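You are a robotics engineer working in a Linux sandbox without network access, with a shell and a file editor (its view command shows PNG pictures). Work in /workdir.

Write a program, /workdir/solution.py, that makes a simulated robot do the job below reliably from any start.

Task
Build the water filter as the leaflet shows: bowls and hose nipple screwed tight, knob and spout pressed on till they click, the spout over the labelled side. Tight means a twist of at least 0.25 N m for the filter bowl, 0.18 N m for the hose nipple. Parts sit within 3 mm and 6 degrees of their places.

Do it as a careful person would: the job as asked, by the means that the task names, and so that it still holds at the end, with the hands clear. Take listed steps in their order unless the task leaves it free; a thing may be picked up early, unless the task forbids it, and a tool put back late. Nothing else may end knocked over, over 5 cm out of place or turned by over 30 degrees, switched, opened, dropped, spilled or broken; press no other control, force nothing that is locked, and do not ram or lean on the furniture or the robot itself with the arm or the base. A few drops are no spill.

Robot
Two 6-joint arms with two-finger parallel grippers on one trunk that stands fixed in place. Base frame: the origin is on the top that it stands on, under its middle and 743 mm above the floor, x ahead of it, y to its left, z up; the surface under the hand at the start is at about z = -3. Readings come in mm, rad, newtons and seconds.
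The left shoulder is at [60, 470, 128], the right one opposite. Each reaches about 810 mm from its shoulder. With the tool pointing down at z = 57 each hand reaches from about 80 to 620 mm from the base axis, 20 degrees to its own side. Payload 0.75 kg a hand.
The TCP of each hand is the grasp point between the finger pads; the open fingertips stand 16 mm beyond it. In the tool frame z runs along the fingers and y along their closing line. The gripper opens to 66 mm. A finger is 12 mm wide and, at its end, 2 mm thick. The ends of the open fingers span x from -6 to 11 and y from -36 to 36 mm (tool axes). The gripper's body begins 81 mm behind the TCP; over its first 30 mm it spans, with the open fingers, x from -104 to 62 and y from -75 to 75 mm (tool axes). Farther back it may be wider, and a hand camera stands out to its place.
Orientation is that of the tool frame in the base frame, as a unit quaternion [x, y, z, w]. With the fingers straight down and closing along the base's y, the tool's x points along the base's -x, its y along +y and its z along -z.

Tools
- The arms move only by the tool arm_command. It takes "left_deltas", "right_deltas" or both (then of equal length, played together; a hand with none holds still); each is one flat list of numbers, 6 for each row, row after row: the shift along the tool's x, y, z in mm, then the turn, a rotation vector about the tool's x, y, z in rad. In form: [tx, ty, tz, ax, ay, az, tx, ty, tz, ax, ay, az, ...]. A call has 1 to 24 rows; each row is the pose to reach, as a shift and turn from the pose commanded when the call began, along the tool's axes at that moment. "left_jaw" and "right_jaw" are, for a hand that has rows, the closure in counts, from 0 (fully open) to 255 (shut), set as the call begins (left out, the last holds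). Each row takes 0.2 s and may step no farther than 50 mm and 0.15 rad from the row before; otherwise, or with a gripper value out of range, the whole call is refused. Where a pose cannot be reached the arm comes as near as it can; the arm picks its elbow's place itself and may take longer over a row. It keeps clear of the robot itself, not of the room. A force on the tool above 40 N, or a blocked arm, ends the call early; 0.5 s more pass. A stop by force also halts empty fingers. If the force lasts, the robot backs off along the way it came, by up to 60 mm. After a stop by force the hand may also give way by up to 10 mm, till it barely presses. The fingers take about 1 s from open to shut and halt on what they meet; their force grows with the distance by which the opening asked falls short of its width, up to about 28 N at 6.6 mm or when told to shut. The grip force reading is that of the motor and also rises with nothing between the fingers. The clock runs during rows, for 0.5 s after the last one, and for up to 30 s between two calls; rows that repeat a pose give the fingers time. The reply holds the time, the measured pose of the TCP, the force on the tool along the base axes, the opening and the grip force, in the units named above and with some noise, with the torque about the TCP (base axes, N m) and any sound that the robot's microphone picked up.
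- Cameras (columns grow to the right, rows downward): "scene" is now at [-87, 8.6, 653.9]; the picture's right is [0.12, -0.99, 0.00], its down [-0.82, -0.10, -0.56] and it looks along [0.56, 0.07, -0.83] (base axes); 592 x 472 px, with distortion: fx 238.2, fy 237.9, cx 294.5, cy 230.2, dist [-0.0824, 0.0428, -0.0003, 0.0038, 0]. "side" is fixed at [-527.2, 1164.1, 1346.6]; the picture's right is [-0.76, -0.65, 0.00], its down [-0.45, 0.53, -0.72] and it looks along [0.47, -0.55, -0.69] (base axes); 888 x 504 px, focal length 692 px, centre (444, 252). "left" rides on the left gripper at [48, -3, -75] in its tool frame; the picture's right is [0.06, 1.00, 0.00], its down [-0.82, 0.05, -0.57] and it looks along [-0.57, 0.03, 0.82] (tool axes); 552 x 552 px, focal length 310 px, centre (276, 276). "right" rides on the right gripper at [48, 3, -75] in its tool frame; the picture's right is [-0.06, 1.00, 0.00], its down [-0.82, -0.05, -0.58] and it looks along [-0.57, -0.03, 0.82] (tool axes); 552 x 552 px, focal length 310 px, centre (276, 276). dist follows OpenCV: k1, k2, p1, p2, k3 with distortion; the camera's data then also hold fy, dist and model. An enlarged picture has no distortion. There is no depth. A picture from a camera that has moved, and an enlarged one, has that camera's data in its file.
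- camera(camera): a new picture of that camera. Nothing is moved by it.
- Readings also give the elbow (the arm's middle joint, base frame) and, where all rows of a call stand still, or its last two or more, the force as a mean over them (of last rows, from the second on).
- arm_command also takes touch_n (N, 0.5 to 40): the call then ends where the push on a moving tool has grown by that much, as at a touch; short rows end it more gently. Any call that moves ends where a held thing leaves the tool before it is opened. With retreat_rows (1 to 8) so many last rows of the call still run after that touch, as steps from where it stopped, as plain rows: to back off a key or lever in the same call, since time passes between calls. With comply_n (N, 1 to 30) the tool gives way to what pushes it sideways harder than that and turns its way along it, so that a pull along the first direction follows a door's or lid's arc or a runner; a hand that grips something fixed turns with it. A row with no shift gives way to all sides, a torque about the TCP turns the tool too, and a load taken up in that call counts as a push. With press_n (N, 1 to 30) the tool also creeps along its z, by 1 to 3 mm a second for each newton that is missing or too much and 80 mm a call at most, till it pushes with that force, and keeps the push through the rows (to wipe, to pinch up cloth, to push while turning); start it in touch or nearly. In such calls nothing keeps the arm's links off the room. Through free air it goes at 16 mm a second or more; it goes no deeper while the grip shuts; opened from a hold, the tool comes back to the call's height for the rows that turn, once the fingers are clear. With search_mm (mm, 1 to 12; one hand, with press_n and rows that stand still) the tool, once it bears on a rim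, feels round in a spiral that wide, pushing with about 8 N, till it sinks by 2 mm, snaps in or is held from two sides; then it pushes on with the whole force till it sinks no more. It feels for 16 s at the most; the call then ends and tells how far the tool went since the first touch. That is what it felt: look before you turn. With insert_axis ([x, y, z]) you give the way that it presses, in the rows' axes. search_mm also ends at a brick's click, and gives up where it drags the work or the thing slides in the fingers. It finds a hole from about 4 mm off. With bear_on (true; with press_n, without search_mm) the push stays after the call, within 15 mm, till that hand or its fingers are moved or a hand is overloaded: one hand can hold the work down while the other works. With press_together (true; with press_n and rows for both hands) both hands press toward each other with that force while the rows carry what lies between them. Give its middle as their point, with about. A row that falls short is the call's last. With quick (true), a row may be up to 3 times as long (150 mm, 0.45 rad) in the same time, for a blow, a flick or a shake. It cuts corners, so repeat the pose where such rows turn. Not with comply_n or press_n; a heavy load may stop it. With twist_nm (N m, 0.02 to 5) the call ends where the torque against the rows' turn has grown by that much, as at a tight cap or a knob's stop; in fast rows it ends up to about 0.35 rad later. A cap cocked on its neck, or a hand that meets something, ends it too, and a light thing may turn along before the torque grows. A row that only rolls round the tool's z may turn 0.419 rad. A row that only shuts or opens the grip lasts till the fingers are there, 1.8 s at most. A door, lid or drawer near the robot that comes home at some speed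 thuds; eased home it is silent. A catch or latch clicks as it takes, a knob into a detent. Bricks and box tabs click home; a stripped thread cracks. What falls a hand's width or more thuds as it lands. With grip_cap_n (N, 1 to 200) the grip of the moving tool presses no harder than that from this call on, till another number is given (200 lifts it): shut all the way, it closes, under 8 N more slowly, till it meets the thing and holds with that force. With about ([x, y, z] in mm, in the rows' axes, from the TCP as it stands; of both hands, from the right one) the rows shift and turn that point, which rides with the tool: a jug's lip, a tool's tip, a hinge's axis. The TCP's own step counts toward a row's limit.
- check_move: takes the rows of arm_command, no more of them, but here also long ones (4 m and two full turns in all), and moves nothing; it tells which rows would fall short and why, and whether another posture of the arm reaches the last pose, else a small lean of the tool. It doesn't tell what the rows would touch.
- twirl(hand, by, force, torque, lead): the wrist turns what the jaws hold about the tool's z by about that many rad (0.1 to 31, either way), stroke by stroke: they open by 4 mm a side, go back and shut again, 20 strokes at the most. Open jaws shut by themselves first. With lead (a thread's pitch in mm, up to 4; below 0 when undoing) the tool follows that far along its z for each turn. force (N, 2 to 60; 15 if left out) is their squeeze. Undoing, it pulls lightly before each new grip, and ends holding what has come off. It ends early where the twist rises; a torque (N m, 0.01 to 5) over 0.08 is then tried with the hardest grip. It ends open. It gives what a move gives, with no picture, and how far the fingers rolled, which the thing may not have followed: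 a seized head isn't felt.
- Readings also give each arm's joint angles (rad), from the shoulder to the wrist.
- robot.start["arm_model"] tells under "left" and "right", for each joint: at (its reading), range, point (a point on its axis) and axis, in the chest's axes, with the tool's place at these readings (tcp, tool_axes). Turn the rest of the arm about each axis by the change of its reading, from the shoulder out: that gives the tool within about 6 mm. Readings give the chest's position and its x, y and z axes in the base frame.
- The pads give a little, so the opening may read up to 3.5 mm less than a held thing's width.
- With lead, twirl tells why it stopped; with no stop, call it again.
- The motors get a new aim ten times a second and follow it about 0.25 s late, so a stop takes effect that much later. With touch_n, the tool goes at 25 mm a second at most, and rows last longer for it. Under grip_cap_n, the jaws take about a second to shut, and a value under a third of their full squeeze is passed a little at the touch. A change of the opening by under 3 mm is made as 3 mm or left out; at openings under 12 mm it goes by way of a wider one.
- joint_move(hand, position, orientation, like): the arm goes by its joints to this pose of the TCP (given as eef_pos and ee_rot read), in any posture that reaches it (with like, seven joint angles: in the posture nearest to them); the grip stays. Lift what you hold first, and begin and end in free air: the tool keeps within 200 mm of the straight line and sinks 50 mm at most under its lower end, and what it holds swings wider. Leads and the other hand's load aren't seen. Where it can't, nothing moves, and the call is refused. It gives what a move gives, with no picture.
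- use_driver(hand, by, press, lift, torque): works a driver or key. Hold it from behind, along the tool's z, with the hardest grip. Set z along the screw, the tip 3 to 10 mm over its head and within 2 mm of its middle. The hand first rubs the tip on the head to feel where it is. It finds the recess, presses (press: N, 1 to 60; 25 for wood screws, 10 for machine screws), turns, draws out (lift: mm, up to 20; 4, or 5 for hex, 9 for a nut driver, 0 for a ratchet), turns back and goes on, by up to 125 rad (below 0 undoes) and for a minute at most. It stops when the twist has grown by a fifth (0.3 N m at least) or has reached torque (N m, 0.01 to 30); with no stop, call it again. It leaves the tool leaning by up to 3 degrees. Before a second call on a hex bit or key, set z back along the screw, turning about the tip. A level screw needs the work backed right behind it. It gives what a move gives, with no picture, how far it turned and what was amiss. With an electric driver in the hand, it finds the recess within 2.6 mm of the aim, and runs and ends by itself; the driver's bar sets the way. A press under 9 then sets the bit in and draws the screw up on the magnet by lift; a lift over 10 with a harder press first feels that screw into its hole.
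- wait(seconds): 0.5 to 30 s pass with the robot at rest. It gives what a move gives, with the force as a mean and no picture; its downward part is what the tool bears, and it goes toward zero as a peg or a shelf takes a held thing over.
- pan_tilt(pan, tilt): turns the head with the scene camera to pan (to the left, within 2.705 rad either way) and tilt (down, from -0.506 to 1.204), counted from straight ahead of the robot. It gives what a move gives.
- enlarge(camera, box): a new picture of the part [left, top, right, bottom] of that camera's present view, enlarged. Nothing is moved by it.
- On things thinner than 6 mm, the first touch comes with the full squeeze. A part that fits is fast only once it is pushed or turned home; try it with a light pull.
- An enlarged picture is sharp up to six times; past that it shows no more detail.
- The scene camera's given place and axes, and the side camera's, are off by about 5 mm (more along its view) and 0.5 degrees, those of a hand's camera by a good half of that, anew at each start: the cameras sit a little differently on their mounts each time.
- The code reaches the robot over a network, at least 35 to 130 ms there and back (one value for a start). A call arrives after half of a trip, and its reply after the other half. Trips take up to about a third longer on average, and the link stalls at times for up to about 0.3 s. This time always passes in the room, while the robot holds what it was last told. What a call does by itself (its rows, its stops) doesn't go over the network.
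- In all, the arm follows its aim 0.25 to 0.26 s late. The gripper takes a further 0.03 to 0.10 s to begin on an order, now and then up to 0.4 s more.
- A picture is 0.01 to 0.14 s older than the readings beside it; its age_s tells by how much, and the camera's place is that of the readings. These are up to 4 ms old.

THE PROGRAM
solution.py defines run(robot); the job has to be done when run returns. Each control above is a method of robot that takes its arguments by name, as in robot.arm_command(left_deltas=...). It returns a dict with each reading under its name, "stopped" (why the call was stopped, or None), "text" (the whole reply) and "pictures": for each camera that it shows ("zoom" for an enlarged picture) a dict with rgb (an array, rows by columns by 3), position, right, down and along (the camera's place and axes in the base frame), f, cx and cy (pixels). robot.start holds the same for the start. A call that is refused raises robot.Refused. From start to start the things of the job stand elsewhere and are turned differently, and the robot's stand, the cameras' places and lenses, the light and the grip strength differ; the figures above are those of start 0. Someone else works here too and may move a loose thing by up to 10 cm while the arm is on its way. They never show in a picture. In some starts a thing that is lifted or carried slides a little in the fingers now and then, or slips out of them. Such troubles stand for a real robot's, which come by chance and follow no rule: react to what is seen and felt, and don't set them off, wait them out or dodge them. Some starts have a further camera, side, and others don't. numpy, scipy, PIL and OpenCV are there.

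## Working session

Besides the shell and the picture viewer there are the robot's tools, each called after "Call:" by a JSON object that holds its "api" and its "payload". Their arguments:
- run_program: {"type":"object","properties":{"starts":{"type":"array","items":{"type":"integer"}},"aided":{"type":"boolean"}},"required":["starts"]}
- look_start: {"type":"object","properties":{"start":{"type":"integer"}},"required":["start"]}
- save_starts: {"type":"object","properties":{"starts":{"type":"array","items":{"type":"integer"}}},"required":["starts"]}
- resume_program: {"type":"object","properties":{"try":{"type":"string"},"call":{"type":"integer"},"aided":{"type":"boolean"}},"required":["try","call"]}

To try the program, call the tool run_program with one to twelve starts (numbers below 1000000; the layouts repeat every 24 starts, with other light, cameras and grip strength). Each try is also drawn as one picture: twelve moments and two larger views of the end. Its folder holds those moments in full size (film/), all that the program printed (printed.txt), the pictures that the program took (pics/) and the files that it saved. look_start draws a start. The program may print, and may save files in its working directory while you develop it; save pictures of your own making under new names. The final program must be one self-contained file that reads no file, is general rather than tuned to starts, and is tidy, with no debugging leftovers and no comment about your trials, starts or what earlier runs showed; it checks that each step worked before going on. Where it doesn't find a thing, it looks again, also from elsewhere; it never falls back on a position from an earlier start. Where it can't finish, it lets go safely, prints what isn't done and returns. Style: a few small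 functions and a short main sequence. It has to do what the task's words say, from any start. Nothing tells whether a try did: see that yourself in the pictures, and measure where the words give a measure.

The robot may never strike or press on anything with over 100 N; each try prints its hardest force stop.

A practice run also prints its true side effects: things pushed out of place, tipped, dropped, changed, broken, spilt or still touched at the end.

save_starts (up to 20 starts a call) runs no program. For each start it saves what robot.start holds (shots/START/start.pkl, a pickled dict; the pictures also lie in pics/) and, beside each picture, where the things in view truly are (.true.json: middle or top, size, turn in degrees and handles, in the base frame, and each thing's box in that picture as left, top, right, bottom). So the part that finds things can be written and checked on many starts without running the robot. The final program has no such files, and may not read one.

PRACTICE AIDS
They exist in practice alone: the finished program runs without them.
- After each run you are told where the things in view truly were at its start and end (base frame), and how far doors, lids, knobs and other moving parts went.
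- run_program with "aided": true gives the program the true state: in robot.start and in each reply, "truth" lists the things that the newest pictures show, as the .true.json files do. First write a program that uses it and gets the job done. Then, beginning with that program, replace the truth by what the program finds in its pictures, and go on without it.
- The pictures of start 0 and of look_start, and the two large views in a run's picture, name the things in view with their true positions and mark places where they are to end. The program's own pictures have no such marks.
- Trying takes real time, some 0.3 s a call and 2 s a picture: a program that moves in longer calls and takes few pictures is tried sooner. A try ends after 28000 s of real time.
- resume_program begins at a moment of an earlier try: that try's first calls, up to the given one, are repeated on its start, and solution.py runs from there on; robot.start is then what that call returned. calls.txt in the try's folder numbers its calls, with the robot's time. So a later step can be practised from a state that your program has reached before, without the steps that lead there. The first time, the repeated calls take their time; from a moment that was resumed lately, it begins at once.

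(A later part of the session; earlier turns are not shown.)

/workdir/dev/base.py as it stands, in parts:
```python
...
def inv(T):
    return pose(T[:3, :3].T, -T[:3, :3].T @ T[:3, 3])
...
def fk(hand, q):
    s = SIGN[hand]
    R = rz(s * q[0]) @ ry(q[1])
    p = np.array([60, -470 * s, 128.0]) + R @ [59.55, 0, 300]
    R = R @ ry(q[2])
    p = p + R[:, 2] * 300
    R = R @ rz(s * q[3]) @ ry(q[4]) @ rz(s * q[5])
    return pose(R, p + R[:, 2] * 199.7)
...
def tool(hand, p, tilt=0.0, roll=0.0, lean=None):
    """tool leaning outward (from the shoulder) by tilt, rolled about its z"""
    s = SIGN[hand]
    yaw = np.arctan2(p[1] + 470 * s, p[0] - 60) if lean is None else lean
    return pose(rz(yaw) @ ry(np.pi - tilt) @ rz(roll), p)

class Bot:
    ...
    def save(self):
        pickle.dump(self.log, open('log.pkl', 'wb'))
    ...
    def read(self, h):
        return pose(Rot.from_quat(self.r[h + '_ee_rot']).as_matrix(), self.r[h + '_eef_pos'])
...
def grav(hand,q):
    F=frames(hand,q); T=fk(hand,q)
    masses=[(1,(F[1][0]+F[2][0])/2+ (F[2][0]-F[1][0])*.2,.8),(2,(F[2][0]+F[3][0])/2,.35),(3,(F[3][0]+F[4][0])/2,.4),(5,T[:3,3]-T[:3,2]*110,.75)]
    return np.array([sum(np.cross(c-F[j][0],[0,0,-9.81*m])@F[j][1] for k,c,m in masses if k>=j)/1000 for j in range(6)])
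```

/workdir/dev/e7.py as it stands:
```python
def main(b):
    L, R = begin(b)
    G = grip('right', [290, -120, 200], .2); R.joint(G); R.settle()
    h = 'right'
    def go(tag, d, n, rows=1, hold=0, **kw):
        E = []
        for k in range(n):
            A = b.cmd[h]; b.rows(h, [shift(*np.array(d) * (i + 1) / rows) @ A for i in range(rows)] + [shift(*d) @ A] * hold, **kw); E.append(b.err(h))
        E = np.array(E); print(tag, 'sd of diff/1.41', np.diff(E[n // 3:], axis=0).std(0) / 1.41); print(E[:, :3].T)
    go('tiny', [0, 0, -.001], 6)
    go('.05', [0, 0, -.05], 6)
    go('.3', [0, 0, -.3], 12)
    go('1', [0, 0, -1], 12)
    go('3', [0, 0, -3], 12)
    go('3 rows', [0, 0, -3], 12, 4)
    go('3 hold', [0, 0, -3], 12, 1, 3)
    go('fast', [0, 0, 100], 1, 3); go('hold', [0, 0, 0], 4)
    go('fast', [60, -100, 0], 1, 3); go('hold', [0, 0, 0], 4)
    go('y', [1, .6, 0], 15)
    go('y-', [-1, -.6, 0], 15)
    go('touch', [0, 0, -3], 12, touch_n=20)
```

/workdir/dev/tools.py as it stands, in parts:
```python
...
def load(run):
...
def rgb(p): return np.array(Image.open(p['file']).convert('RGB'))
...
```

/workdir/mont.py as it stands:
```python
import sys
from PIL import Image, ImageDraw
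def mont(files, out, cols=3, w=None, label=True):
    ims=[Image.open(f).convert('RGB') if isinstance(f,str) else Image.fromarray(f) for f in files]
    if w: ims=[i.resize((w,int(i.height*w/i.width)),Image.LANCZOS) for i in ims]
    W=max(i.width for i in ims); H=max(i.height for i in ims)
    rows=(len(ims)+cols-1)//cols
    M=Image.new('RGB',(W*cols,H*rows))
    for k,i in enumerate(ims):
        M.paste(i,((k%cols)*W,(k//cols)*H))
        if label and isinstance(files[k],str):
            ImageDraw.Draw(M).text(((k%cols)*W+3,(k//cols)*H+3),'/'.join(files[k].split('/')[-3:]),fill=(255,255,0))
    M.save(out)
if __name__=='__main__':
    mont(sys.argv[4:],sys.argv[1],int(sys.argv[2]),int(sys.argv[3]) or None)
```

View /workdir/start0/pics/000_scene.png

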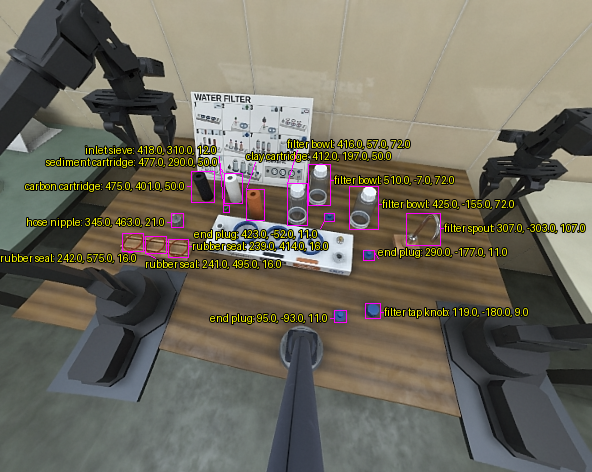

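View /workdir/start0/pics/000_side.png

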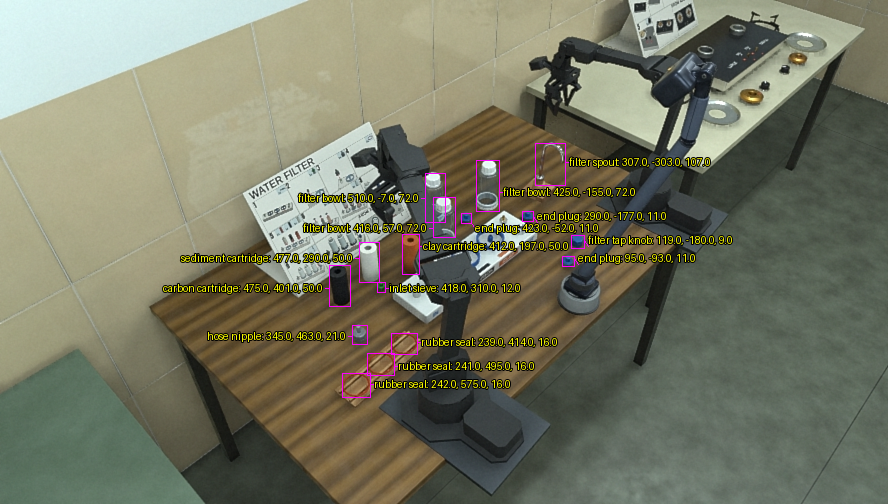

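```bash
cd /workdir; ls runs/013_start0/pics; cat runs/013_start0/printed.txt | tail -45; python3 mont.py tmp/m.png 3 1500 runs/013_start0/pics/05[0-9]*.png
```

```text
000_left.json
000_left.png
000_right.json
000_right.png
000_scene.json
000_scene.png
000_side.json
000_side.png
017_zoom.json
017_zoom.png
026_zoom.json
026_zoom.png
041_zoom.json
041_zoom.png
050_zoom.json
050_zoom.png
051_right.json
051_right.png
057_zoom.json
057_zoom.png
064_zoom.json
064_zoom.png
071_zoom.json
071_zoom.png
086_zoom.json
086_zoom.png
091_zoom.json
091_zoom.png
 settle pre 1 [ 0.65  0.71 -1.53 -0.04 -0.17 -0.04] [-0.54 -0.58  0.57 -0.04 -0.17 -0.04]
  truth filter tap knob [315.0, -84.0, 189.0] head [  28.59 -186.22  152.7 ] yaw -87.0 tilt 0
z 23 n 15 t 18.1 err [-0.35  0.41  2.66  0.16 -0.07  0.47] F [-0.2  2.1  1.6] M [0.03, -0.1, -0.05] w 30.2 g 27.9 None 
z 20 n 16 t 19.1 err [-0.86  0.77  0.36  0.27 -0.02  0.23] F [ 0.7 -0.4  0.9] M [0.1, 0.04, 0.05] w 30.2 g 28.1 None 
z 17 n 17 t 20.1 err [-0.36  0.36  1.26  0.01 -0.02  0.08] F [2.7 3.9 3.4] M [-0.12, 0.01, 0.05] w 30.2 g 28.1 None 
z 14 n 18 t 21.1 err [-0.36  0.43 -0.15  0.11  0.03 -0.02] F [2.7 3.8 2.7] M [-0.11, -0.01, 0.0] w 30.2 g 28.1 None 
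z 11 n 19 t 22.0 err [-0.57  0.2  -0.85  0.11  0.03 -0.01] F [2.8 3.5 2.2] M [-0.1, -0.03, 0.01] w 30.2 g 28.2 None 
  NEWS ['heard: thud']
  truth filter tap knob [313.0, -85.0, 58.0] head [  26.66 -187.34   21.7 ] yaw -42.0 tilt 0
z -2 n 25 t 27.2 err [-0.36  0.54  1.2   0.13  0.06  0.02] F [0.8 2.  6.4] M [-0.11, 0.15, -0.01] w 0.0 g 18.4 None 
z -5 n 26 t 27.9 err [-0.26  0.64  4.1   0.13  0.06 -0.08] F [ 1.2  3.4 11.9] M [-0.27, 0.21, -0.02] w 0.0 g 19.0 None 
z -8 n 27 t 28.8 err [-0.26  0.64  7.1   0.18 -0.05 -0.08] F [ 0.8  0.5 14.1] M [-0.33, 0.25, 0.05] w 0.0 g 18.6 None 
z -11 n 28 t 29.6 err [-0.27  0.64 10.12  0.59 -0.35  0.02] F [-1.4 -3.  16.1] M [-0.22, 0.21, -0.1] w 0.0 g 18.9 None 
z -14 n 29 t 30.5 err [-0.67  0.64 12.41  0.54 -0.25  0.08] F [-2.5 -4.8 18.7] M [-0.4, 0.23, 0.11] w 0.0 g 18.7 None 
  NEWS ['heard: snap']
z -17 n 30 t 31.4 err [-0.67  0.64 15.41  0.54 -0.25  0.08] F [-2.8 -3.6 21.9] M [-0.53, 0.33, 0.05] w 0.0 g 18.9 None 
z -20 n 31 t 32.2 err [-0.78  0.64 18.43  0.95 -0.55  0.08] F [-2.3 -3.  24.7] M [-0.57, 0.29, 0.05] w 0.0 g 18.7 None 
z -23 n 32 t 33.0 err [-0.68  0.64 21.43  0.95 -0.55  0.08] F [-5.3 -5.  30.4] M [-0.65, 0.4, -0.07] w 0.0 g 19.4 None 
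  truth filter tap knob [313.0, -86.0, 57.0] head [  26.73 -188.34   20.7 ] yaw -42.0 tilt 0
 settle  3 [-1.05 -0.08 -3.08  0.05  0.47 -0.03] [ 0.08  0.03 -1.39  0.16  0.5   0.07]
 settle  1 [ 1.01  0.7   1.75  0.02 -0.09  0.31] [-0.13 -0.7   0.75  0.13 -0.11 -0.16]
shut n 47 t 49.4 err [ 0.05 -2.08 -0.04  0.24 -0.28 -0.34] F [ 2.  -1.2 -1.3] M [0.12, -0.05, 0.05] w 0.0 g 21.6 None 
  truth filter spout [304.0, -292.0, 106.0] head [  31.11 -394.49   69.7 ] yaw -88.0 tilt 4
 settle pre 3 [ 1.61  0.8   0.3  -0.15 -0.19 -0.56] [ 0.18  0.01  0.07  0.05 -0.03  0.17]
  truth filter spout [266.0, -153.0, 46.0] head [ -15.83 -258.25    9.7 ] yaw -107.0 tilt 81
z 20 n 56 t 57.6 err [ 0.6  -0.75  1.13  0.22 -0.38 -0.19] F [1.3 1.  3.2] M [-0.08, -0.04, -0.06] w 0.0 g 22.2 None 
z 17 n 57 t 58.5 err [ 0.08 -0.47  0.44 -0.15  0.11 -0.02] F [-0.2  1.   4.1] M [-0.07, -0.04, -0.08] w 0.0 g 22.0 None 
z 14 n 58 t 59.5 err [ 0.6   0.07 -0.5  -0.11 -0.1  -0.11] F [1.1 0.7 3.3] M [-0.04, 0.03, -0.01] w 0.0 g 22.0 None 
z 11 n 59 t 60.5 err [ 1.12 -0.27 -1.42 -0.13 -0.08 -0.1 ] F [0.4 0.2 4.2] M [-0.1, 0.0, -0.1] w 0.0 g 22.0 None 
z 8 n 60 t 61.5 err [ 0.23 -0.   -0.98  0.26  0.1  -0.09] F [1.4 1.  3.6] M [-0.05, 0.02, -0.06] w 0.0 g 22.0 None 
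  truth filter spout [266.0, -153.0, 46.0] head [ -15.83 -258.25    9.7 ] yaw -107.0 tilt 81
z 5 n 62 t 62.3 err [-1.17  0.46 -0.86 -0.13  0.29 -0.07] F [-2.2 -4.2  1.7] M [0.08, 0.08, 0.0] w 0.0 g 21.9 None 
z 2 n 63 t 63.1 err [-1.27  0.65  0.19  0.33  0.18  0.33] F [-0.1  2.1  3.4] M [-0.11, 0.01, -0.06] w 0.0 g 22.0 None 
z -1 n 64 t 63.9 err [-0.94  0.81 -0.13  0.31  0.12  0.13] F [0.  2.1 4.7] M [-0.11, 0.0, -0.09] w 0.0 g 21.8 None 
z -4 n 65 t 64.6 err [-0.88  1.19  0.66  0.3   0.13  0.14] F [0.8 1.9 3.7] M [-0.16, 0.0, -0.1] w 0.0 g 21.5 None 
z -7 n 66 t 65.4 err [ 0.48  0.46  0.17 -0.01 -0.07  0.04] F [1.5 0.6 3.6] M [0.02, 0.09, 0.06] w 0.0 g 21.9 None 
z -10 n 67 t 66.3 err [ 0.5   0.52  0.45  0.09 -0.02 -0.2 ] F [1.5 1.3 4.3] M [-0.09, -0.01, -0.05] w 0.0 g 21.6 None 
z -13 n 68 t 67.1 err [ 0.76  0.9   0.55  0.02 -0.01 -0.01] F [2.6 0.7 3.7] M [-0.08, -0.02, -0.1] w 0.0 g 21.7 None 
z -16 n 69 t 67.8 err [ 0.12  0.18  1.94  0.01 -0.   -0.  ] F [1.5 1.5 3.5] M [-0.13, 0.02, -0.08] w 0.0 g 22.1 None 
z -19 n 70 t 68.6 err [0.25 0.57 2.12 0.15 0.07 0.23] F [-0.4 -1.5  5.7] M [-0.09, 0.04, -0.06] w 0.0 g 21.7 None 
z -22 n 71 t 69.4 err [ 0.86  1.04  2.6   0.35 -0.14 -0.05] F [1.9 0.5 4.6] M [-0.11, 0.02, -0.04] w 0.0 g 22.0 None 
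z -25 n 72 t 70.2 err [ 0.52  1.42  2.8   0.24 -0.02 -0.07] F [ 1.5 -0.5  4.2] M [0.0, 0.05, -0.06] w 0.0 g 21.8 None 
z -28 n 73 t 70.9 err [-0.09  2.01  3.66  0.78  0.16 -0.06] F [0.5 0.5 6.7] M [-0.12, 0.02, -0.07] w 0.0 g 21.8 None 
  truth filter spout [265.0, -146.0, 47.0] head [ -17.28 -251.33   10.7 ] yaw -102.0 tilt 81
  truth filter spout [265.0, -146.0, 47.0] head [ -17.28 -251.33   10.7 ] yaw -102.0 tilt 81
```

```bash
cd /workdir; python3 mont.py tmp/m.png 3 520 runs/013_start0/pics/050_zoom.png runs/013_start0/pics/051_right.png runs/013_start0/pics/057_zoom.png; ls runs/013_start0/film; grep -n "" runs/013_start0/calls.txt | sed -n 34,56p | cut -c1-150
```

```text
00_0s.png
01_6s.png
02_17s.png
03_23s.png
04_29s.png
05_34s.png
06_47s.png
07_53s.png
08_59s.png
09_64s.png
10_75s.png
11_75s.png
34:34 34.9 s arm_command
35:35 35.0 s enlarge
36:36 35.8 s joint_move
37:37 37.4 s arm_command
38:38 41.4 s arm_command
39:39 43.1 s arm_command
40:40 43.9 s arm_command
41:41 44.8 s arm_command
42:42 45.5 s arm_command
43:43 45.6 s enlarge
44:44 45.7 s camera
45:45 47.3 s arm_command
46:46 48.2 s arm_command
47:47 49.4 s arm_command
48:48 51.0 s arm_command
49:49 51.0 s enlarge
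50:50 53.2 s arm_command
51:51 54.2 s arm_command
52:52 55.0 s arm_command
53:53 55.8 s arm_command
54:54 56.5 s arm_command
55:55 56.6 s enlarge
56:56 57.6 s arm_command
```

View /workdir/tmp/m.png

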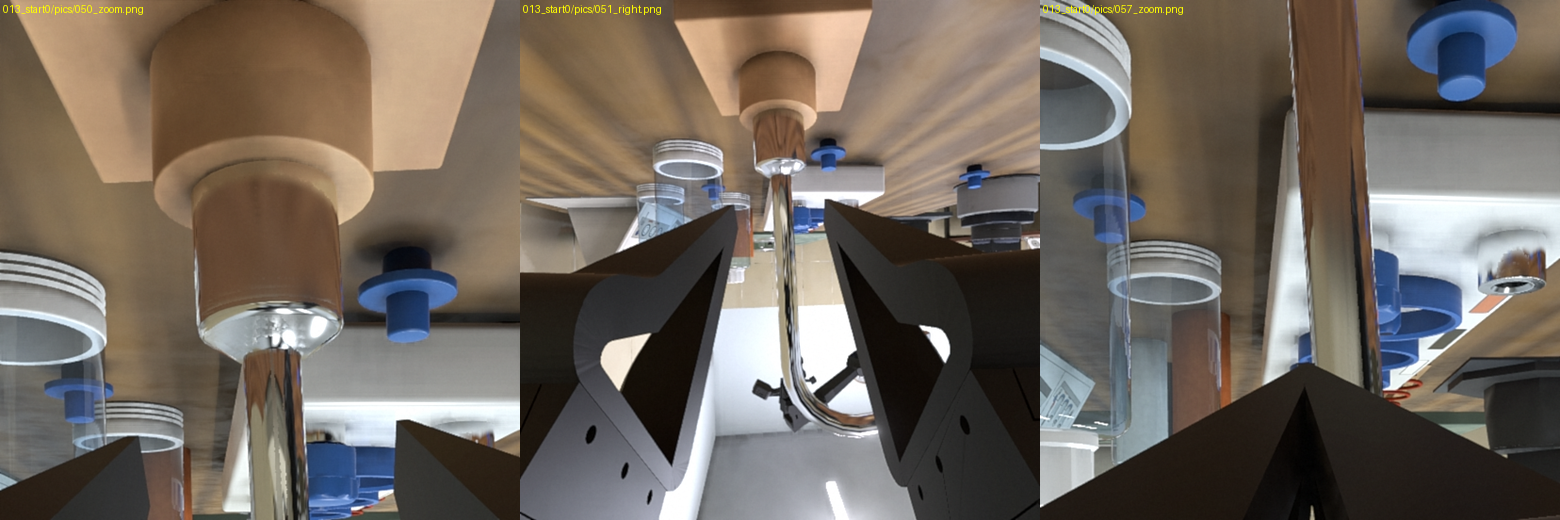

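```bash
cd /workdir; cat > tmp/q.py <<'E'
import sys; sys.path.insert(0,'dev')
from tools import *
seen=set()
for run in (3,4,5,11):
    log,P=load(run)
    for p in P:
        if p['kind']=='zoom':
            b=log[p['n']]['kw']['box']; k=(p['cam'],b[2]-b[0],b[3]-b[1])
            if k not in seen and len(seen)<22: seen.add(k); print(k,rgb(p).shape,p['f'],p['cx'],p['cy'],b,[x for x in p if x not in('state','cmd','truth','file','n','cam','kind','position','right','down','along','f','cx','cy')])
for i in range(12):
    s=pickle.load(open(f'shots/{i}/start.pkl','rb'))
    print(i,s['head pan, tilt'],s['left_eef_pos'],s['right_eef_pos'],{k:(v['rgb'].shape[:2],round(v['f']),'dist' in v) for k,v in s['pictures'].items() if k!='side'})
print(s.keys()); print({k:v for k,v in s['pictures']['scene'].items() if k!='rgb'})
E
python3 tmp/q.py; python3 mont.py tmp/m.png 4 480 $(for i in 0 1 2 3 4 5 6 7 8 9 10 11; do python3 -c "
import pickle;from PIL import Image
s=pickle.load(open('shots/$i/start.pkl','rb'));Image.fromarray(s['pictures']['scene']['rgb'][60:400,40:540]).save('tmp/s$i.png')"; echo tmp/s$i.png; done); grep -n "screw\|x=0" dev/e6.py dev/e7.py | cut -c1-260
```

```text
('scene', 100, 80) (476, 592, 3) 1386.2 530.7 179.5 [205, 200, 305, 280] ['age_s']
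('right', 92, 92) (552, 552, 3) 1856.7 126.0 564.0 [255, 182, 347, 274] ['age_s']
('right', 124, 124) (552, 552, 3) 1377.6 13.4 195.9 [273, 232, 397, 356] ['age_s']
('right', 100, 101) (552, 552, 3) 1691.3 -232.3 852.6 [319, 120, 419, 221] ['age_s']
('right', 103, 102) (552, 552, 3) 1658.4 766.4 1479.1 [133, 0, 236, 102] ['age_s']
('right', 121, 120) (552, 552, 3) 1411.7 177.9 330.7 [237, 204, 358, 324] ['age_s']
('right', 245, 245) (552, 552, 3) 697.2 414.6 351.5 [92, 120, 337, 365] ['age_s']
('right', 204, 204) (552, 552, 3) 837.3 449.2 541.2 [110, 76, 314, 280] ['age_s']
('right', 101, 102) (552, 552, 3) 1674.7 652.1 487.1 [156, 186, 257, 288] ['age_s']
('left', 92, 92) (552, 552, 3) 1856.7 276.0 444.0 [230, 202, 322, 294] ['age_s']
('left', 143, 144) (552, 552, 3) 1186.2 676.6 279.8 [100, 203, 243, 347] ['age_s']
('left', 128, 129) (552, 552, 3) 1324.2 258.9 406.5 [216, 181, 344, 310] ['age_s']
('left', 187, 188) (552, 552, 3) 908.6 271.6 516.8 [184, 100, 371, 288] ['age_s']
('scene', 160, 130) (476, 592, 3) 838.7 498.0 440.5 [160, 110, 320, 240] ['age_s']
('side', 200, 200) (504, 888, 3) 1744.8 479.3 408.2 [330, 90, 530, 290] ['age_s']
('left', 240, 240) (552, 552, 3) 711.7 276.0 312.8 [156, 140, 396, 380] ['age_s']
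('left', 252, 253) (552, 552, 3) 675.2 430.9 460.4 [79, 65, 331, 318] ['age_s']
('left', 245, 245) (552, 552, 3) 697.2 430.3 470.9 [85, 67, 330, 312] ['age_s']
('left', 226, 225) (552, 552, 3) 755.8 412.8 516.6 [107, 65, 333, 290] ['age_s']
('left', 255, 255) (552, 552, 3) 669.9 430.8 454.6 [77, 66, 332, 321] ['age_s']
('left', 239, 239) (552, 552, 3) 714.7 436.5 489.6 [87, 64, 326, 303] ['age_s']
('left', 225, 225) (552, 552, 3) 759.2 414.6 522.6 [107, 63, 332, 288] ['age_s']
0 [0.117, 0.97] [292.8, 346.5, 356.9] [394.4, -470.3, 202.0] {'scene': ((472, 592), 238, True), 'right': ((552, 552), 310, False), 'left': ((552, 552), 310, False)}
1 [0.003, 0.881] [335.3, 323.9, 278.4] [287.2, -6.3, 230.6] {'scene': ((472, 592), 296, True), 'right': ((552, 552), 310, False), 'left': ((552, 552), 310, False)}
2 [-0.22, 1.079] [334.4, 111.7, 221.4] [323.1, -139.7, 221.3] {'scene': ((472, 592), 248, True), 'right': ((552, 552), 310, False), 'left': ((552, 552), 310, False)}
3 [0.183, 1.016] [370.4, 406.8, 294.5] [394.3, -471.3, 201.7] {'scene': ((472, 592), 301, True), 'right': ((552, 552), 310, False), 'left': ((552, 552), 310, False)}
4 [0.129, 1.009] [325.7, 473.7, 353.0] [394.7, -469.5, 202.4] {'scene': ((472, 592), 293, True), 'right': ((552, 552), 310, False), 'left': ((552, 552), 310, False)}
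5 [0.243, 0.949] [333.4, 490.5, 294.1] [394.5, -468.9, 202.0] {'scene': ((472, 592), 237, True), 'right': ((552, 552), 310, False), 'left': ((552, 552), 310, False)}
6 [0.164, 1.002] [325.2, 475.4, 249.9] [394.0, -470.3, 201.5] {'scene': ((472, 592), 308, True), 'right': ((552, 552), 310, False), 'left': ((552, 552), 310, False)}
7 [0.154, 0.866] [305.0, 349.4, 290.4] [394.6, -469.5, 202.0] {'scene': ((472, 592), 288, True), 'right': ((552, 552), 310, False), 'left': ((552, 552), 310, False)}
8 [0.178, 1.049] [281.9, 392.5, 273.0] [394.6, -470.8, 201.9] {'scene': ((472, 592), 323, True), 'right': ((552, 552), 310, False), 'left': ((552, 552), 310, False)}
9 [-0.04, 0.951] [315.2, 160.2, 223.7] [281.8, -52.8, 245.8] {'scene': ((472, 592), 326, True), 'right': ((552, 552), 310, False), 'left': ((552, 552), 310, False)}
10 [0.096, 1.14] [319.5, 457.0, 324.0] [394.4, -469.3, 202.2] {'scene': ((472, 592), 254, True), 'right': ((552, 552), 310, False), 'left': ((552, 552), 310, False)}
11 [0.225, 1.056] [323.3, 469.9, 320.4] [394.7, -469.9, 202.2] {'scene': ((472, 592), 299, True), 'right': ((552, 552), 310, False), 'left': ((552, 552), 310, False)}
dict_keys(['stopped', 'text', 't', 'left_eef_pos', 'left_ee_rot', 'left_force', 'left_ft_torque', 'left_opening', 'left_gripper_force', 'left_joint angles', 'left_elbow', 'right_eef_pos', 'right_ee_rot', 'right_force', 'right_ft_torque', 'right_opening', 'right_gripper_force', 'right_joint angles', 'right_elbow', 'chest position', 'chest axes', 'head pan, tilt', 'pictures', 'arm_model'])
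{'position': array([-93.9,  15.1, 647.8]), 'right': array([ 0.2227, -0.9749,  0.    ]), 'down': array([-0.8486, -0.1939, -0.4921]), 'along': array([ 0.4798,  0.1096, -0.8705]), 'f': 299.2, 'cx': 294.5, 'cy': 230.2, 'fy': 298.7, 'dist': array([-0.0824,  0.0428, -0.0003,  0.0038,  0.    ]), 'model': 'radial', 'age_s': 0.038}
dev/e6.py:22:    P = grip('right', X + [0, 0, 137], 0, -2.85, x=0); R.joint(up(P, z + 25)); R.line(up(P, z)); R.settle(.8); R.jaw(0); R.line(up(P, z - 2), learn=False)
dev/e6.py:23:    screw(R, P, X + [0, 0, 137], z, 56, 'bowl', .3); R.jaw(60); R.line(up(R.goal, 35)); R.joint(grip('right', [250, -200, 250])); R.sync()
```

View /workdir/tmp/m.png

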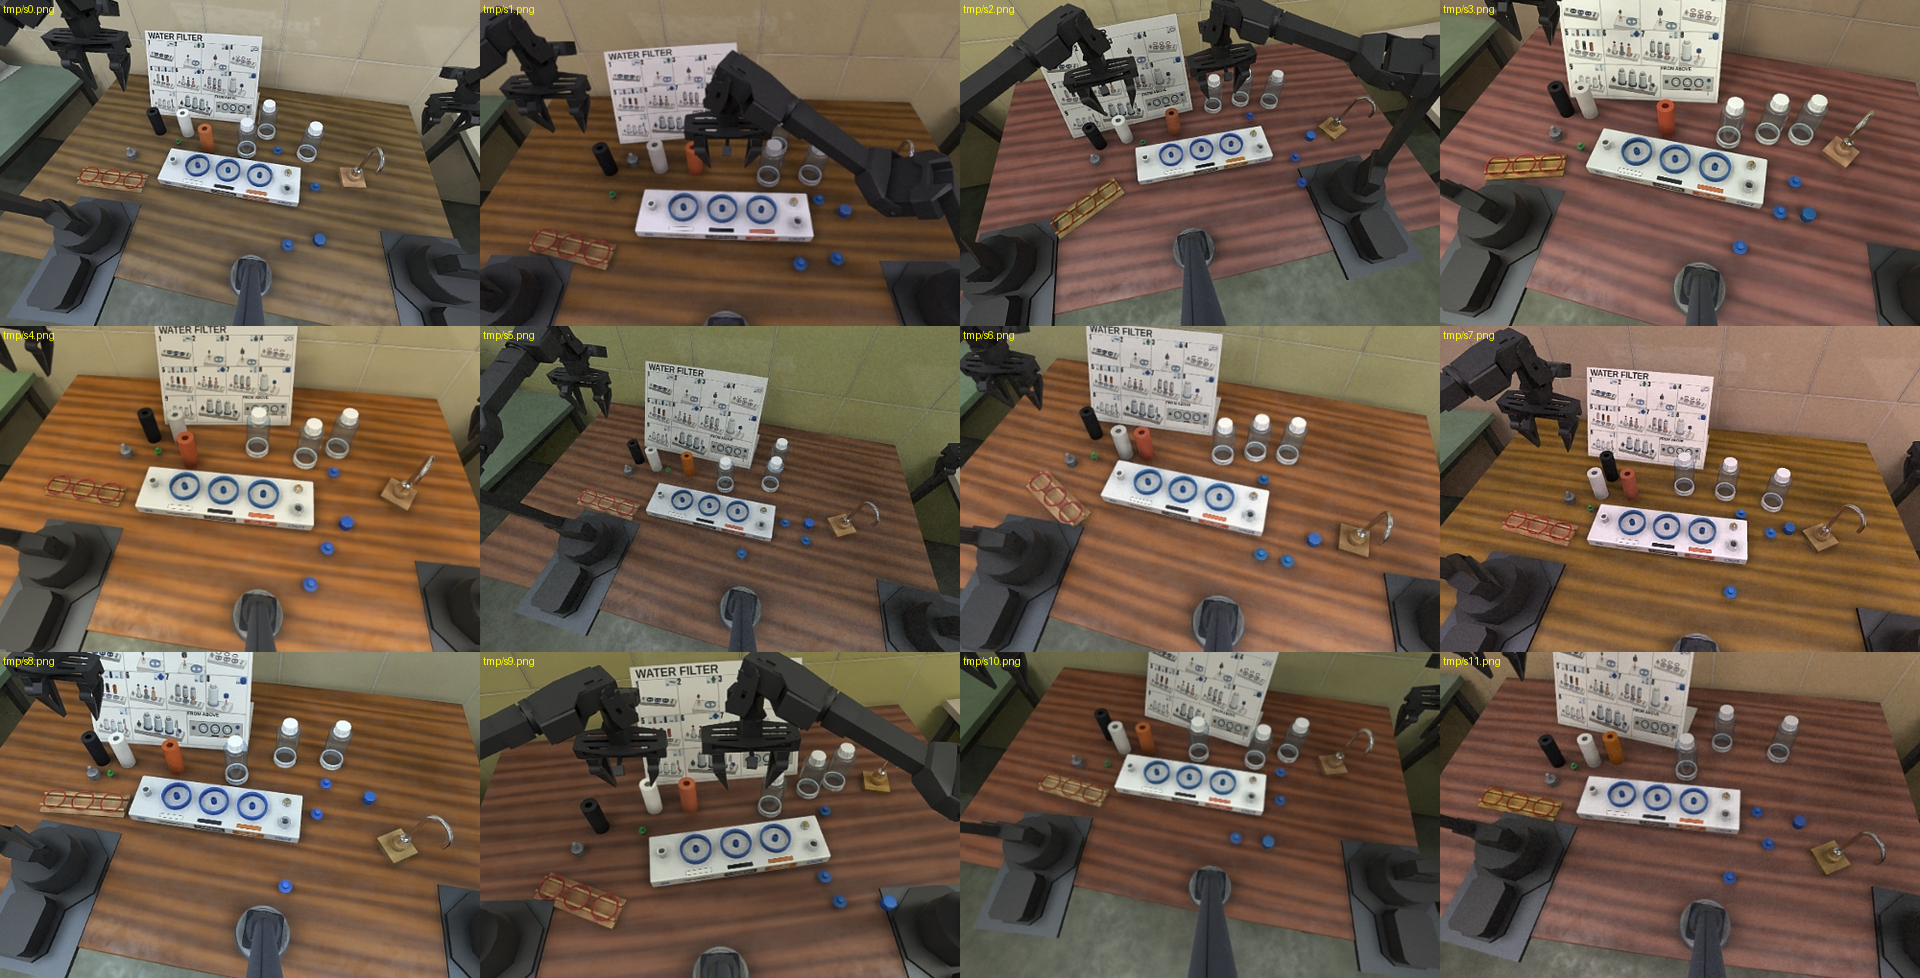

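```bash
mkdir -p /workdir/src; cd /workdir; cat > src/a_core.py <<'E'
"""Builds the water filter with two arms.

The filter head is the yardstick: both arms and all cameras are calibrated on it, and every part
is then found, taken, measured in the hand, fitted and checked by matching outlines to pictures.
Lengths are in mm, angles in rad, and poses are 4 x 4 matrices.
"""
import itertools
from dataclasses import dataclass

import cv2
import numpy as np
from numpy.linalg import inv, norm
from scipy.spatial.transform import Rotation

X, Y, Z = range(3)
DEG = np.pi / 180


class Trouble(Exception):
    """A step did not work."""


# ------------------------------------------------------------------ poses and fitting

def to_pose(vector):
    """The pose(s) for a shift followed by a rotation vector."""
    vector = np.asarray(vector, float)
    pose = np.tile(np.eye(4), vector.shape[:-1] + (1, 1))
    turns = Rotation.from_rotvec(vector[..., 3:].reshape(-1, 3)).as_matrix()
    pose[..., :3, :3] = turns.reshape(vector.shape[:-1] + (3, 3))
    pose[..., :3, 3] = vector[..., :3]
    return pose


def to_vector(pose):
    turns = Rotation.from_matrix(pose[..., :3, :3].reshape(-1, 3, 3)).as_rotvec()
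    return np.concatenate([pose[..., :3, 3], turns.reshape(pose.shape[:-2] + (3,))], -1)


def shift(x=0.0, y=0.0, z=0.0):
    offset = np.stack(np.broadcast_arrays(x, y, z), -1)
    pose = np.tile(np.eye(4), offset.shape[:-1] + (1, 1))
    pose[..., :3, 3] = offset
    return pose


def spin(axis, angle):
    pose = np.tile(np.eye(4), np.shape(angle) + (1, 1))
    a, b = (axis + 1) % 3, (axis + 2) % 3
    pose[..., a, a] = pose[..., b, b] = np.cos(angle)
    pose[..., b, a], pose[..., a, b] = np.sin(angle), -np.sin(angle)
    return pose


def apply(pose, points):
    """The points (n x 3) carried by the pose(s)."""
    return points @ np.swapaxes(pose[..., :3, :3], -1, -2) + pose[..., None, :3, 3]


def origin(pose):
    return pose[..., :3, 3]


def lean(pose):
    """The angle between a pose's z axis and the vertical."""
    return np.arccos(np.clip(pose[..., 2, 2], -1, 1))


def unit(vectors):
    return vectors / (norm(vectors, axis=-1, keepdims=True) + 1e-9)


def jacobian(function, x, step=1e-4):
    value = function(x)
    return np.stack([function(x + d) - value for d in step * np.eye(len(x))], -1) / step


def solve(misses, x, outlier, rounds=3):
    """Robust least squares for unknowns of unit spread; misses over `outlier` count less."""
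    for _ in range(rounds):
        miss, slope = misses(x), jacobian(misses, x)
        weighted = slope.T / (1 + (miss / outlier) ** 2)
        x = x - np.linalg.solve(weighted @ slope + np.eye(len(x)), weighted @ miss + x)
    return x


# ------------------------------------------------------------------ the arms' kinematics

LOWEST = np.array([-2.2, -1.7, 0.42, -2.0, 0.3, -2.97])
HIGHEST = np.array([2.2, 1.15, 2.95, 2.0, 2.12, 2.97])
ELBOW_OFFSET, LINK, HAND_LENGTH = 59.55, 300.0, 199.7


def frames(q):
    """Elbow, wrist and tool poses, seen from the shoulder, for joint angles q."""
    q = np.moveaxis(q, -1, 0)
    elbow = spin(Z, q[0]) @ spin(Y, q[1]) @ shift(ELBOW_OFFSET, 0, LINK) @ spin(Y, q[2])
    wrist = elbow @ shift(z=LINK) @ spin(Z, q[3]) @ spin(Y, q[4])
    return elbow, wrist, wrist @ spin(Z, q[5]) @ shift(z=HAND_LENGTH)


def joint_angles(tool):
    """The joint angles for tool pose(s) seen from the shoulder; out of reach, the arm is straight."""
    x, y, z = np.moveaxis(origin(tool) - HAND_LENGTH * tool[..., :3, 2], -1, 0)
    upper, skew = np.hypot(ELBOW_OFFSET, LINK), np.arctan2(ELBOW_OFFSET, LINK)
    cosine = (x * x + y * y + z * z - upper ** 2 - LINK ** 2) / (2 * upper * LINK)
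    bend = np.arccos(np.clip(cosine, -1, 1))
    swing = np.arctan2(y, x)
    pitch = np.arctan2(np.hypot(x, y), z) - np.arctan2(LINK * np.sin(bend), upper + LINK * np.cos(bend))
    hand = spin(Y, -pitch - bend) @ spin(Z, -swing) @ tool
    return np.stack([swing, pitch - skew, bend + skew, np.arctan2(hand[..., 1, 2], hand[..., 0, 2]),
                     lean(hand), np.arctan2(hand[..., 2, 1], -hand[..., 2, 0])], -1)


def sag(q):
    """How far the soft joints give way to the arm's weight."""
    def energy(angles):
        return 9.81e-3 * np.dot([0.86, 0.86, 0.34], [frame[2, 3] for frame in frames(angles)])
    return -jacobian(energy, q) * np.array([0, 0.16, 0.18, 0, 0.6, 0]) * DEG

E
cat > tmp/q.py <<'E'
import sys; sys.path.insert(0,'dev')
import base as B, pickle, json, glob
exec(open('src/a_core.py').read())
np.set_printoptions(precision=2,suppress=True,linewidth=200)
q=np.array([.3,.2,1.4,.2,1.2,-.7]); T=frames(q)[2]; print(joint_angles(T), (shift(60,-470,128)@T-B.fk('right',q)).max(), sag(q)/DEG, B.grav('right',q)*[0,.16,.18,0,.6,0])
park=joint_angles(shift(200,0,320-128)@spin(Y,np.pi)); print('park',park)
for i in (1,2,9,0):
    s=pickle.load(open(f'shots/{i}/start.pkl','rb'))
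    for h,sd in (('left',1),('right',-1)):
        T=shift(*s[h+'_eef_pos']); T[:3,:3]=Rotation.from_quat(s[h+'_ee_rot']).as_matrix(); q=joint_angles(inv(shift(60,470*sd,128))@T); p=park.copy(); p[0]=q[0]
        print(i,h,q,origin(frames(np.linspace(q,p,6))[2])[:,2]+128)
import cv2
s=pickle.load(open('shots/0/start.pkl','rb'))['pictures']['scene']
def back(u,v,z):
    d=cv2.undistortPoints(np.array([[[u,v]]],float),np.array([[s['f'],0,s['cx']],[0,s['fy'],s['cy']],[0,0,1]]),s['dist'])[0,0]; d=s['right']*d[0]+s['down']*d[1]+s['along']; return s['position']+d*(z-s['position'][2])/d[2]
for uv in ((180,269),(137,401),(47,391),(422,291),(471,471),(523,305)): print(uv,back(*uv,2))
for i in range(12):
    t=json.load(open(glob.glob(f'shots/{i}/pics/000_scene.true.json')[0])); t=t['things'] if isinstance(t,dict) else t
    print(i,' '.join('%s(%d,%d)'%(x['name'].split()[0 if 'cartr' in x['name'] else -1][:3],x['centre'][0],x['centre'][1]) for x in t))
E
python3 tmp/q.py
```

```text
[ 0.3  0.2  1.4  0.2  1.2 -0.7] 0.0 [-0.    0.98  0.68 -0.    0.13 -0.  ] [ 0.    0.98  0.68 -0.    0.13  0.  ]
park [ 0.   -0.47  1.71  0.    1.9   0.  ]
1 left [-0.49 -0.14  1.56  0.    1.74 -0.48] [278.4  289.65 299.44 307.77 314.62 320.  ]
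1 right [1.11 0.75 0.4  0.   2.02 1.11] [230.6  280.14 315.77 335.07 336.61 320.  ]
2 left [-0.92  0.35  1.12  0.    1.7  -0.91] [221.4  257.11 285.14 305.06 316.68 320.  ]
2 right [0.9  0.23 1.29 0.   1.64 0.89] [221.3  253.26 279.29 299.15 312.72 320.  ]
9 left [-0.88  0.16  1.39 -0.    1.62 -0.88] [223.7  252.86 277.2  296.54 310.82 320.  ]
9 right [1.08 0.46 0.85 0.   1.85 1.07] [245.8  280.81 306.3  321.51 326.08 320.  ]
0 left [-0.49 -0.22  1.37 -0.    2.01 -0.49] [356.9  351.17 344.61 337.22 329.02 320.  ]
0 right [ 0.   -0.07  1.73 -0.    1.49  0.  ] [202.   229.97 255.94 279.72 301.12 320.  ]
(180, 269) [172.78 391.19   2.  ]
(137, 401) [-158.4  366.     2. ]
(47, 391) [-159.47  579.7     2.  ]
(422, 291) [ 188.39 -326.74    2.  ]
(471, 471) [-177.46 -350.6     2.  ]
(523, 305) [ 177.97 -602.07    2.  ]
0 sea(242,575) sed(477,290) plu(95,-93) sea(241,495) car(475,401) plu(423,-52) sea(239,414) cla(412,197) plu(290,-177) sie(418,310) bow(416,57) bow(510,-7) bow(425,-155) nip(345,463) kno(119,-180) spo(307,-303)
1 sea(204,449) sed(445,196) plu(158,-170) sea(190,378) car(434,345) plu(171,-258) sea(176,307) cla(438,90) plu(332,-246) sie(339,311) bow(411,-118) bow(531,-156) bow(416,-238) nip(461,280) kno(298,-308) spo(378,-430)
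2 sea(151,343) sed(403,149) plu(119,-352) sea(185,279) car(396,238) plu(204,-365) sea(219,215) cla(393,-13) plu(395,-277) sie(364,96) bow(471,-164) bow(481,-270) bow(448,-369) nip(332,251) kno(270,-449) spo(257,-550)
3 sea(196,560) sed(423,387) plu(103,-75) sea(213,492) car(415,459) plu(203,-160) sea(230,423) cla(398,150) plu(291,-197) sie(295,365) bow(400,-20) bow(432,-125) bow(447,-216) nip(322,449) kno(208,-226) spo(381,-302)
4 sea(266,589) sed(481,284) plu(81,-110) sea(262,510) car(480,373) plu(172,-151) sea(258,432) cla(398,233) plu(401,-176) sie(416,338) bow(469,46) bow(445,-96) bow(495,-191) nip(405,434) kno(245,-200) spo(322,-333)
5 sea(208,581) sed(404,409) plu(149,26) sea(205,506) car(421,491) plu(236,-157) sea(201,431) cla(408,276) plu(281,-88) sie(394,356) bow(384,133) bow(425,-22) bow(516,-32) nip(354,501) kno(296,-163) spo(289,-279)
6 sea(269,526) sed(414,328) plu(160,-139) sea(233,465) car(473,444) plu(166,-77) sea(196,405) cla(418,265) plu(378,-71) sie(382,413) bow(447,48) bow(476,-43) bow(480,-135) nip(355,474) kno(222,-201) spo(208,-292)
7 sea(269,560) sed(412,349) plu(161,-63) sea(262,486) car(488,339) plu(397,-83) sea(255,411) cla(423,253) plu(344,-166) sie(345,357) bow(477,96) bow(477,-33) bow(457,-176) nip(372,434) kno(366,-219) spo(324,-317)
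8 sea(223,563) sed(378,427) plu(106,-34) sea(230,487) car(372,500) plu(388,-105) sea(237,411) cla(377,285) plu(295,-89) sie(325,451) bow(381,123) bow(458,6) bow(472,-117) nip(317,498) kno(364,-214) spo(218,-289)
9 sea(192,372) sed(417,161) plu(140,-262) sea(167,308) car(360,293) plu(199,-242) sea(143,243) cla(416,67) plu(382,-284) sie(337,183) bow(404,-142) bow(460,-254) bow(484,-333) nip(289,333) kno(131,-368) spo(448,-445)
10 sea(273,530) sed(433,330) plu(143,-60) sea(258,454) car(488,393) plu(275,-188) sea(244,379) cla(437,245) plu(378,-194) sie(356,365) bow(433,74) bow(422,-112) bow(461,-222) nip(355,467) kno(139,-149) spo(397,-374)
11 sea(198,626) sed(381,399) plu(117,-36) sea(197,547) car(357,505) plu(305,-81) sea(197,468) cla(402,334) plu(221,-116) sie(344,444) bow(400,125) bow(524,44) bow(520,-123) nip(284,488) kno(297,-188) spo(192,-279)
```

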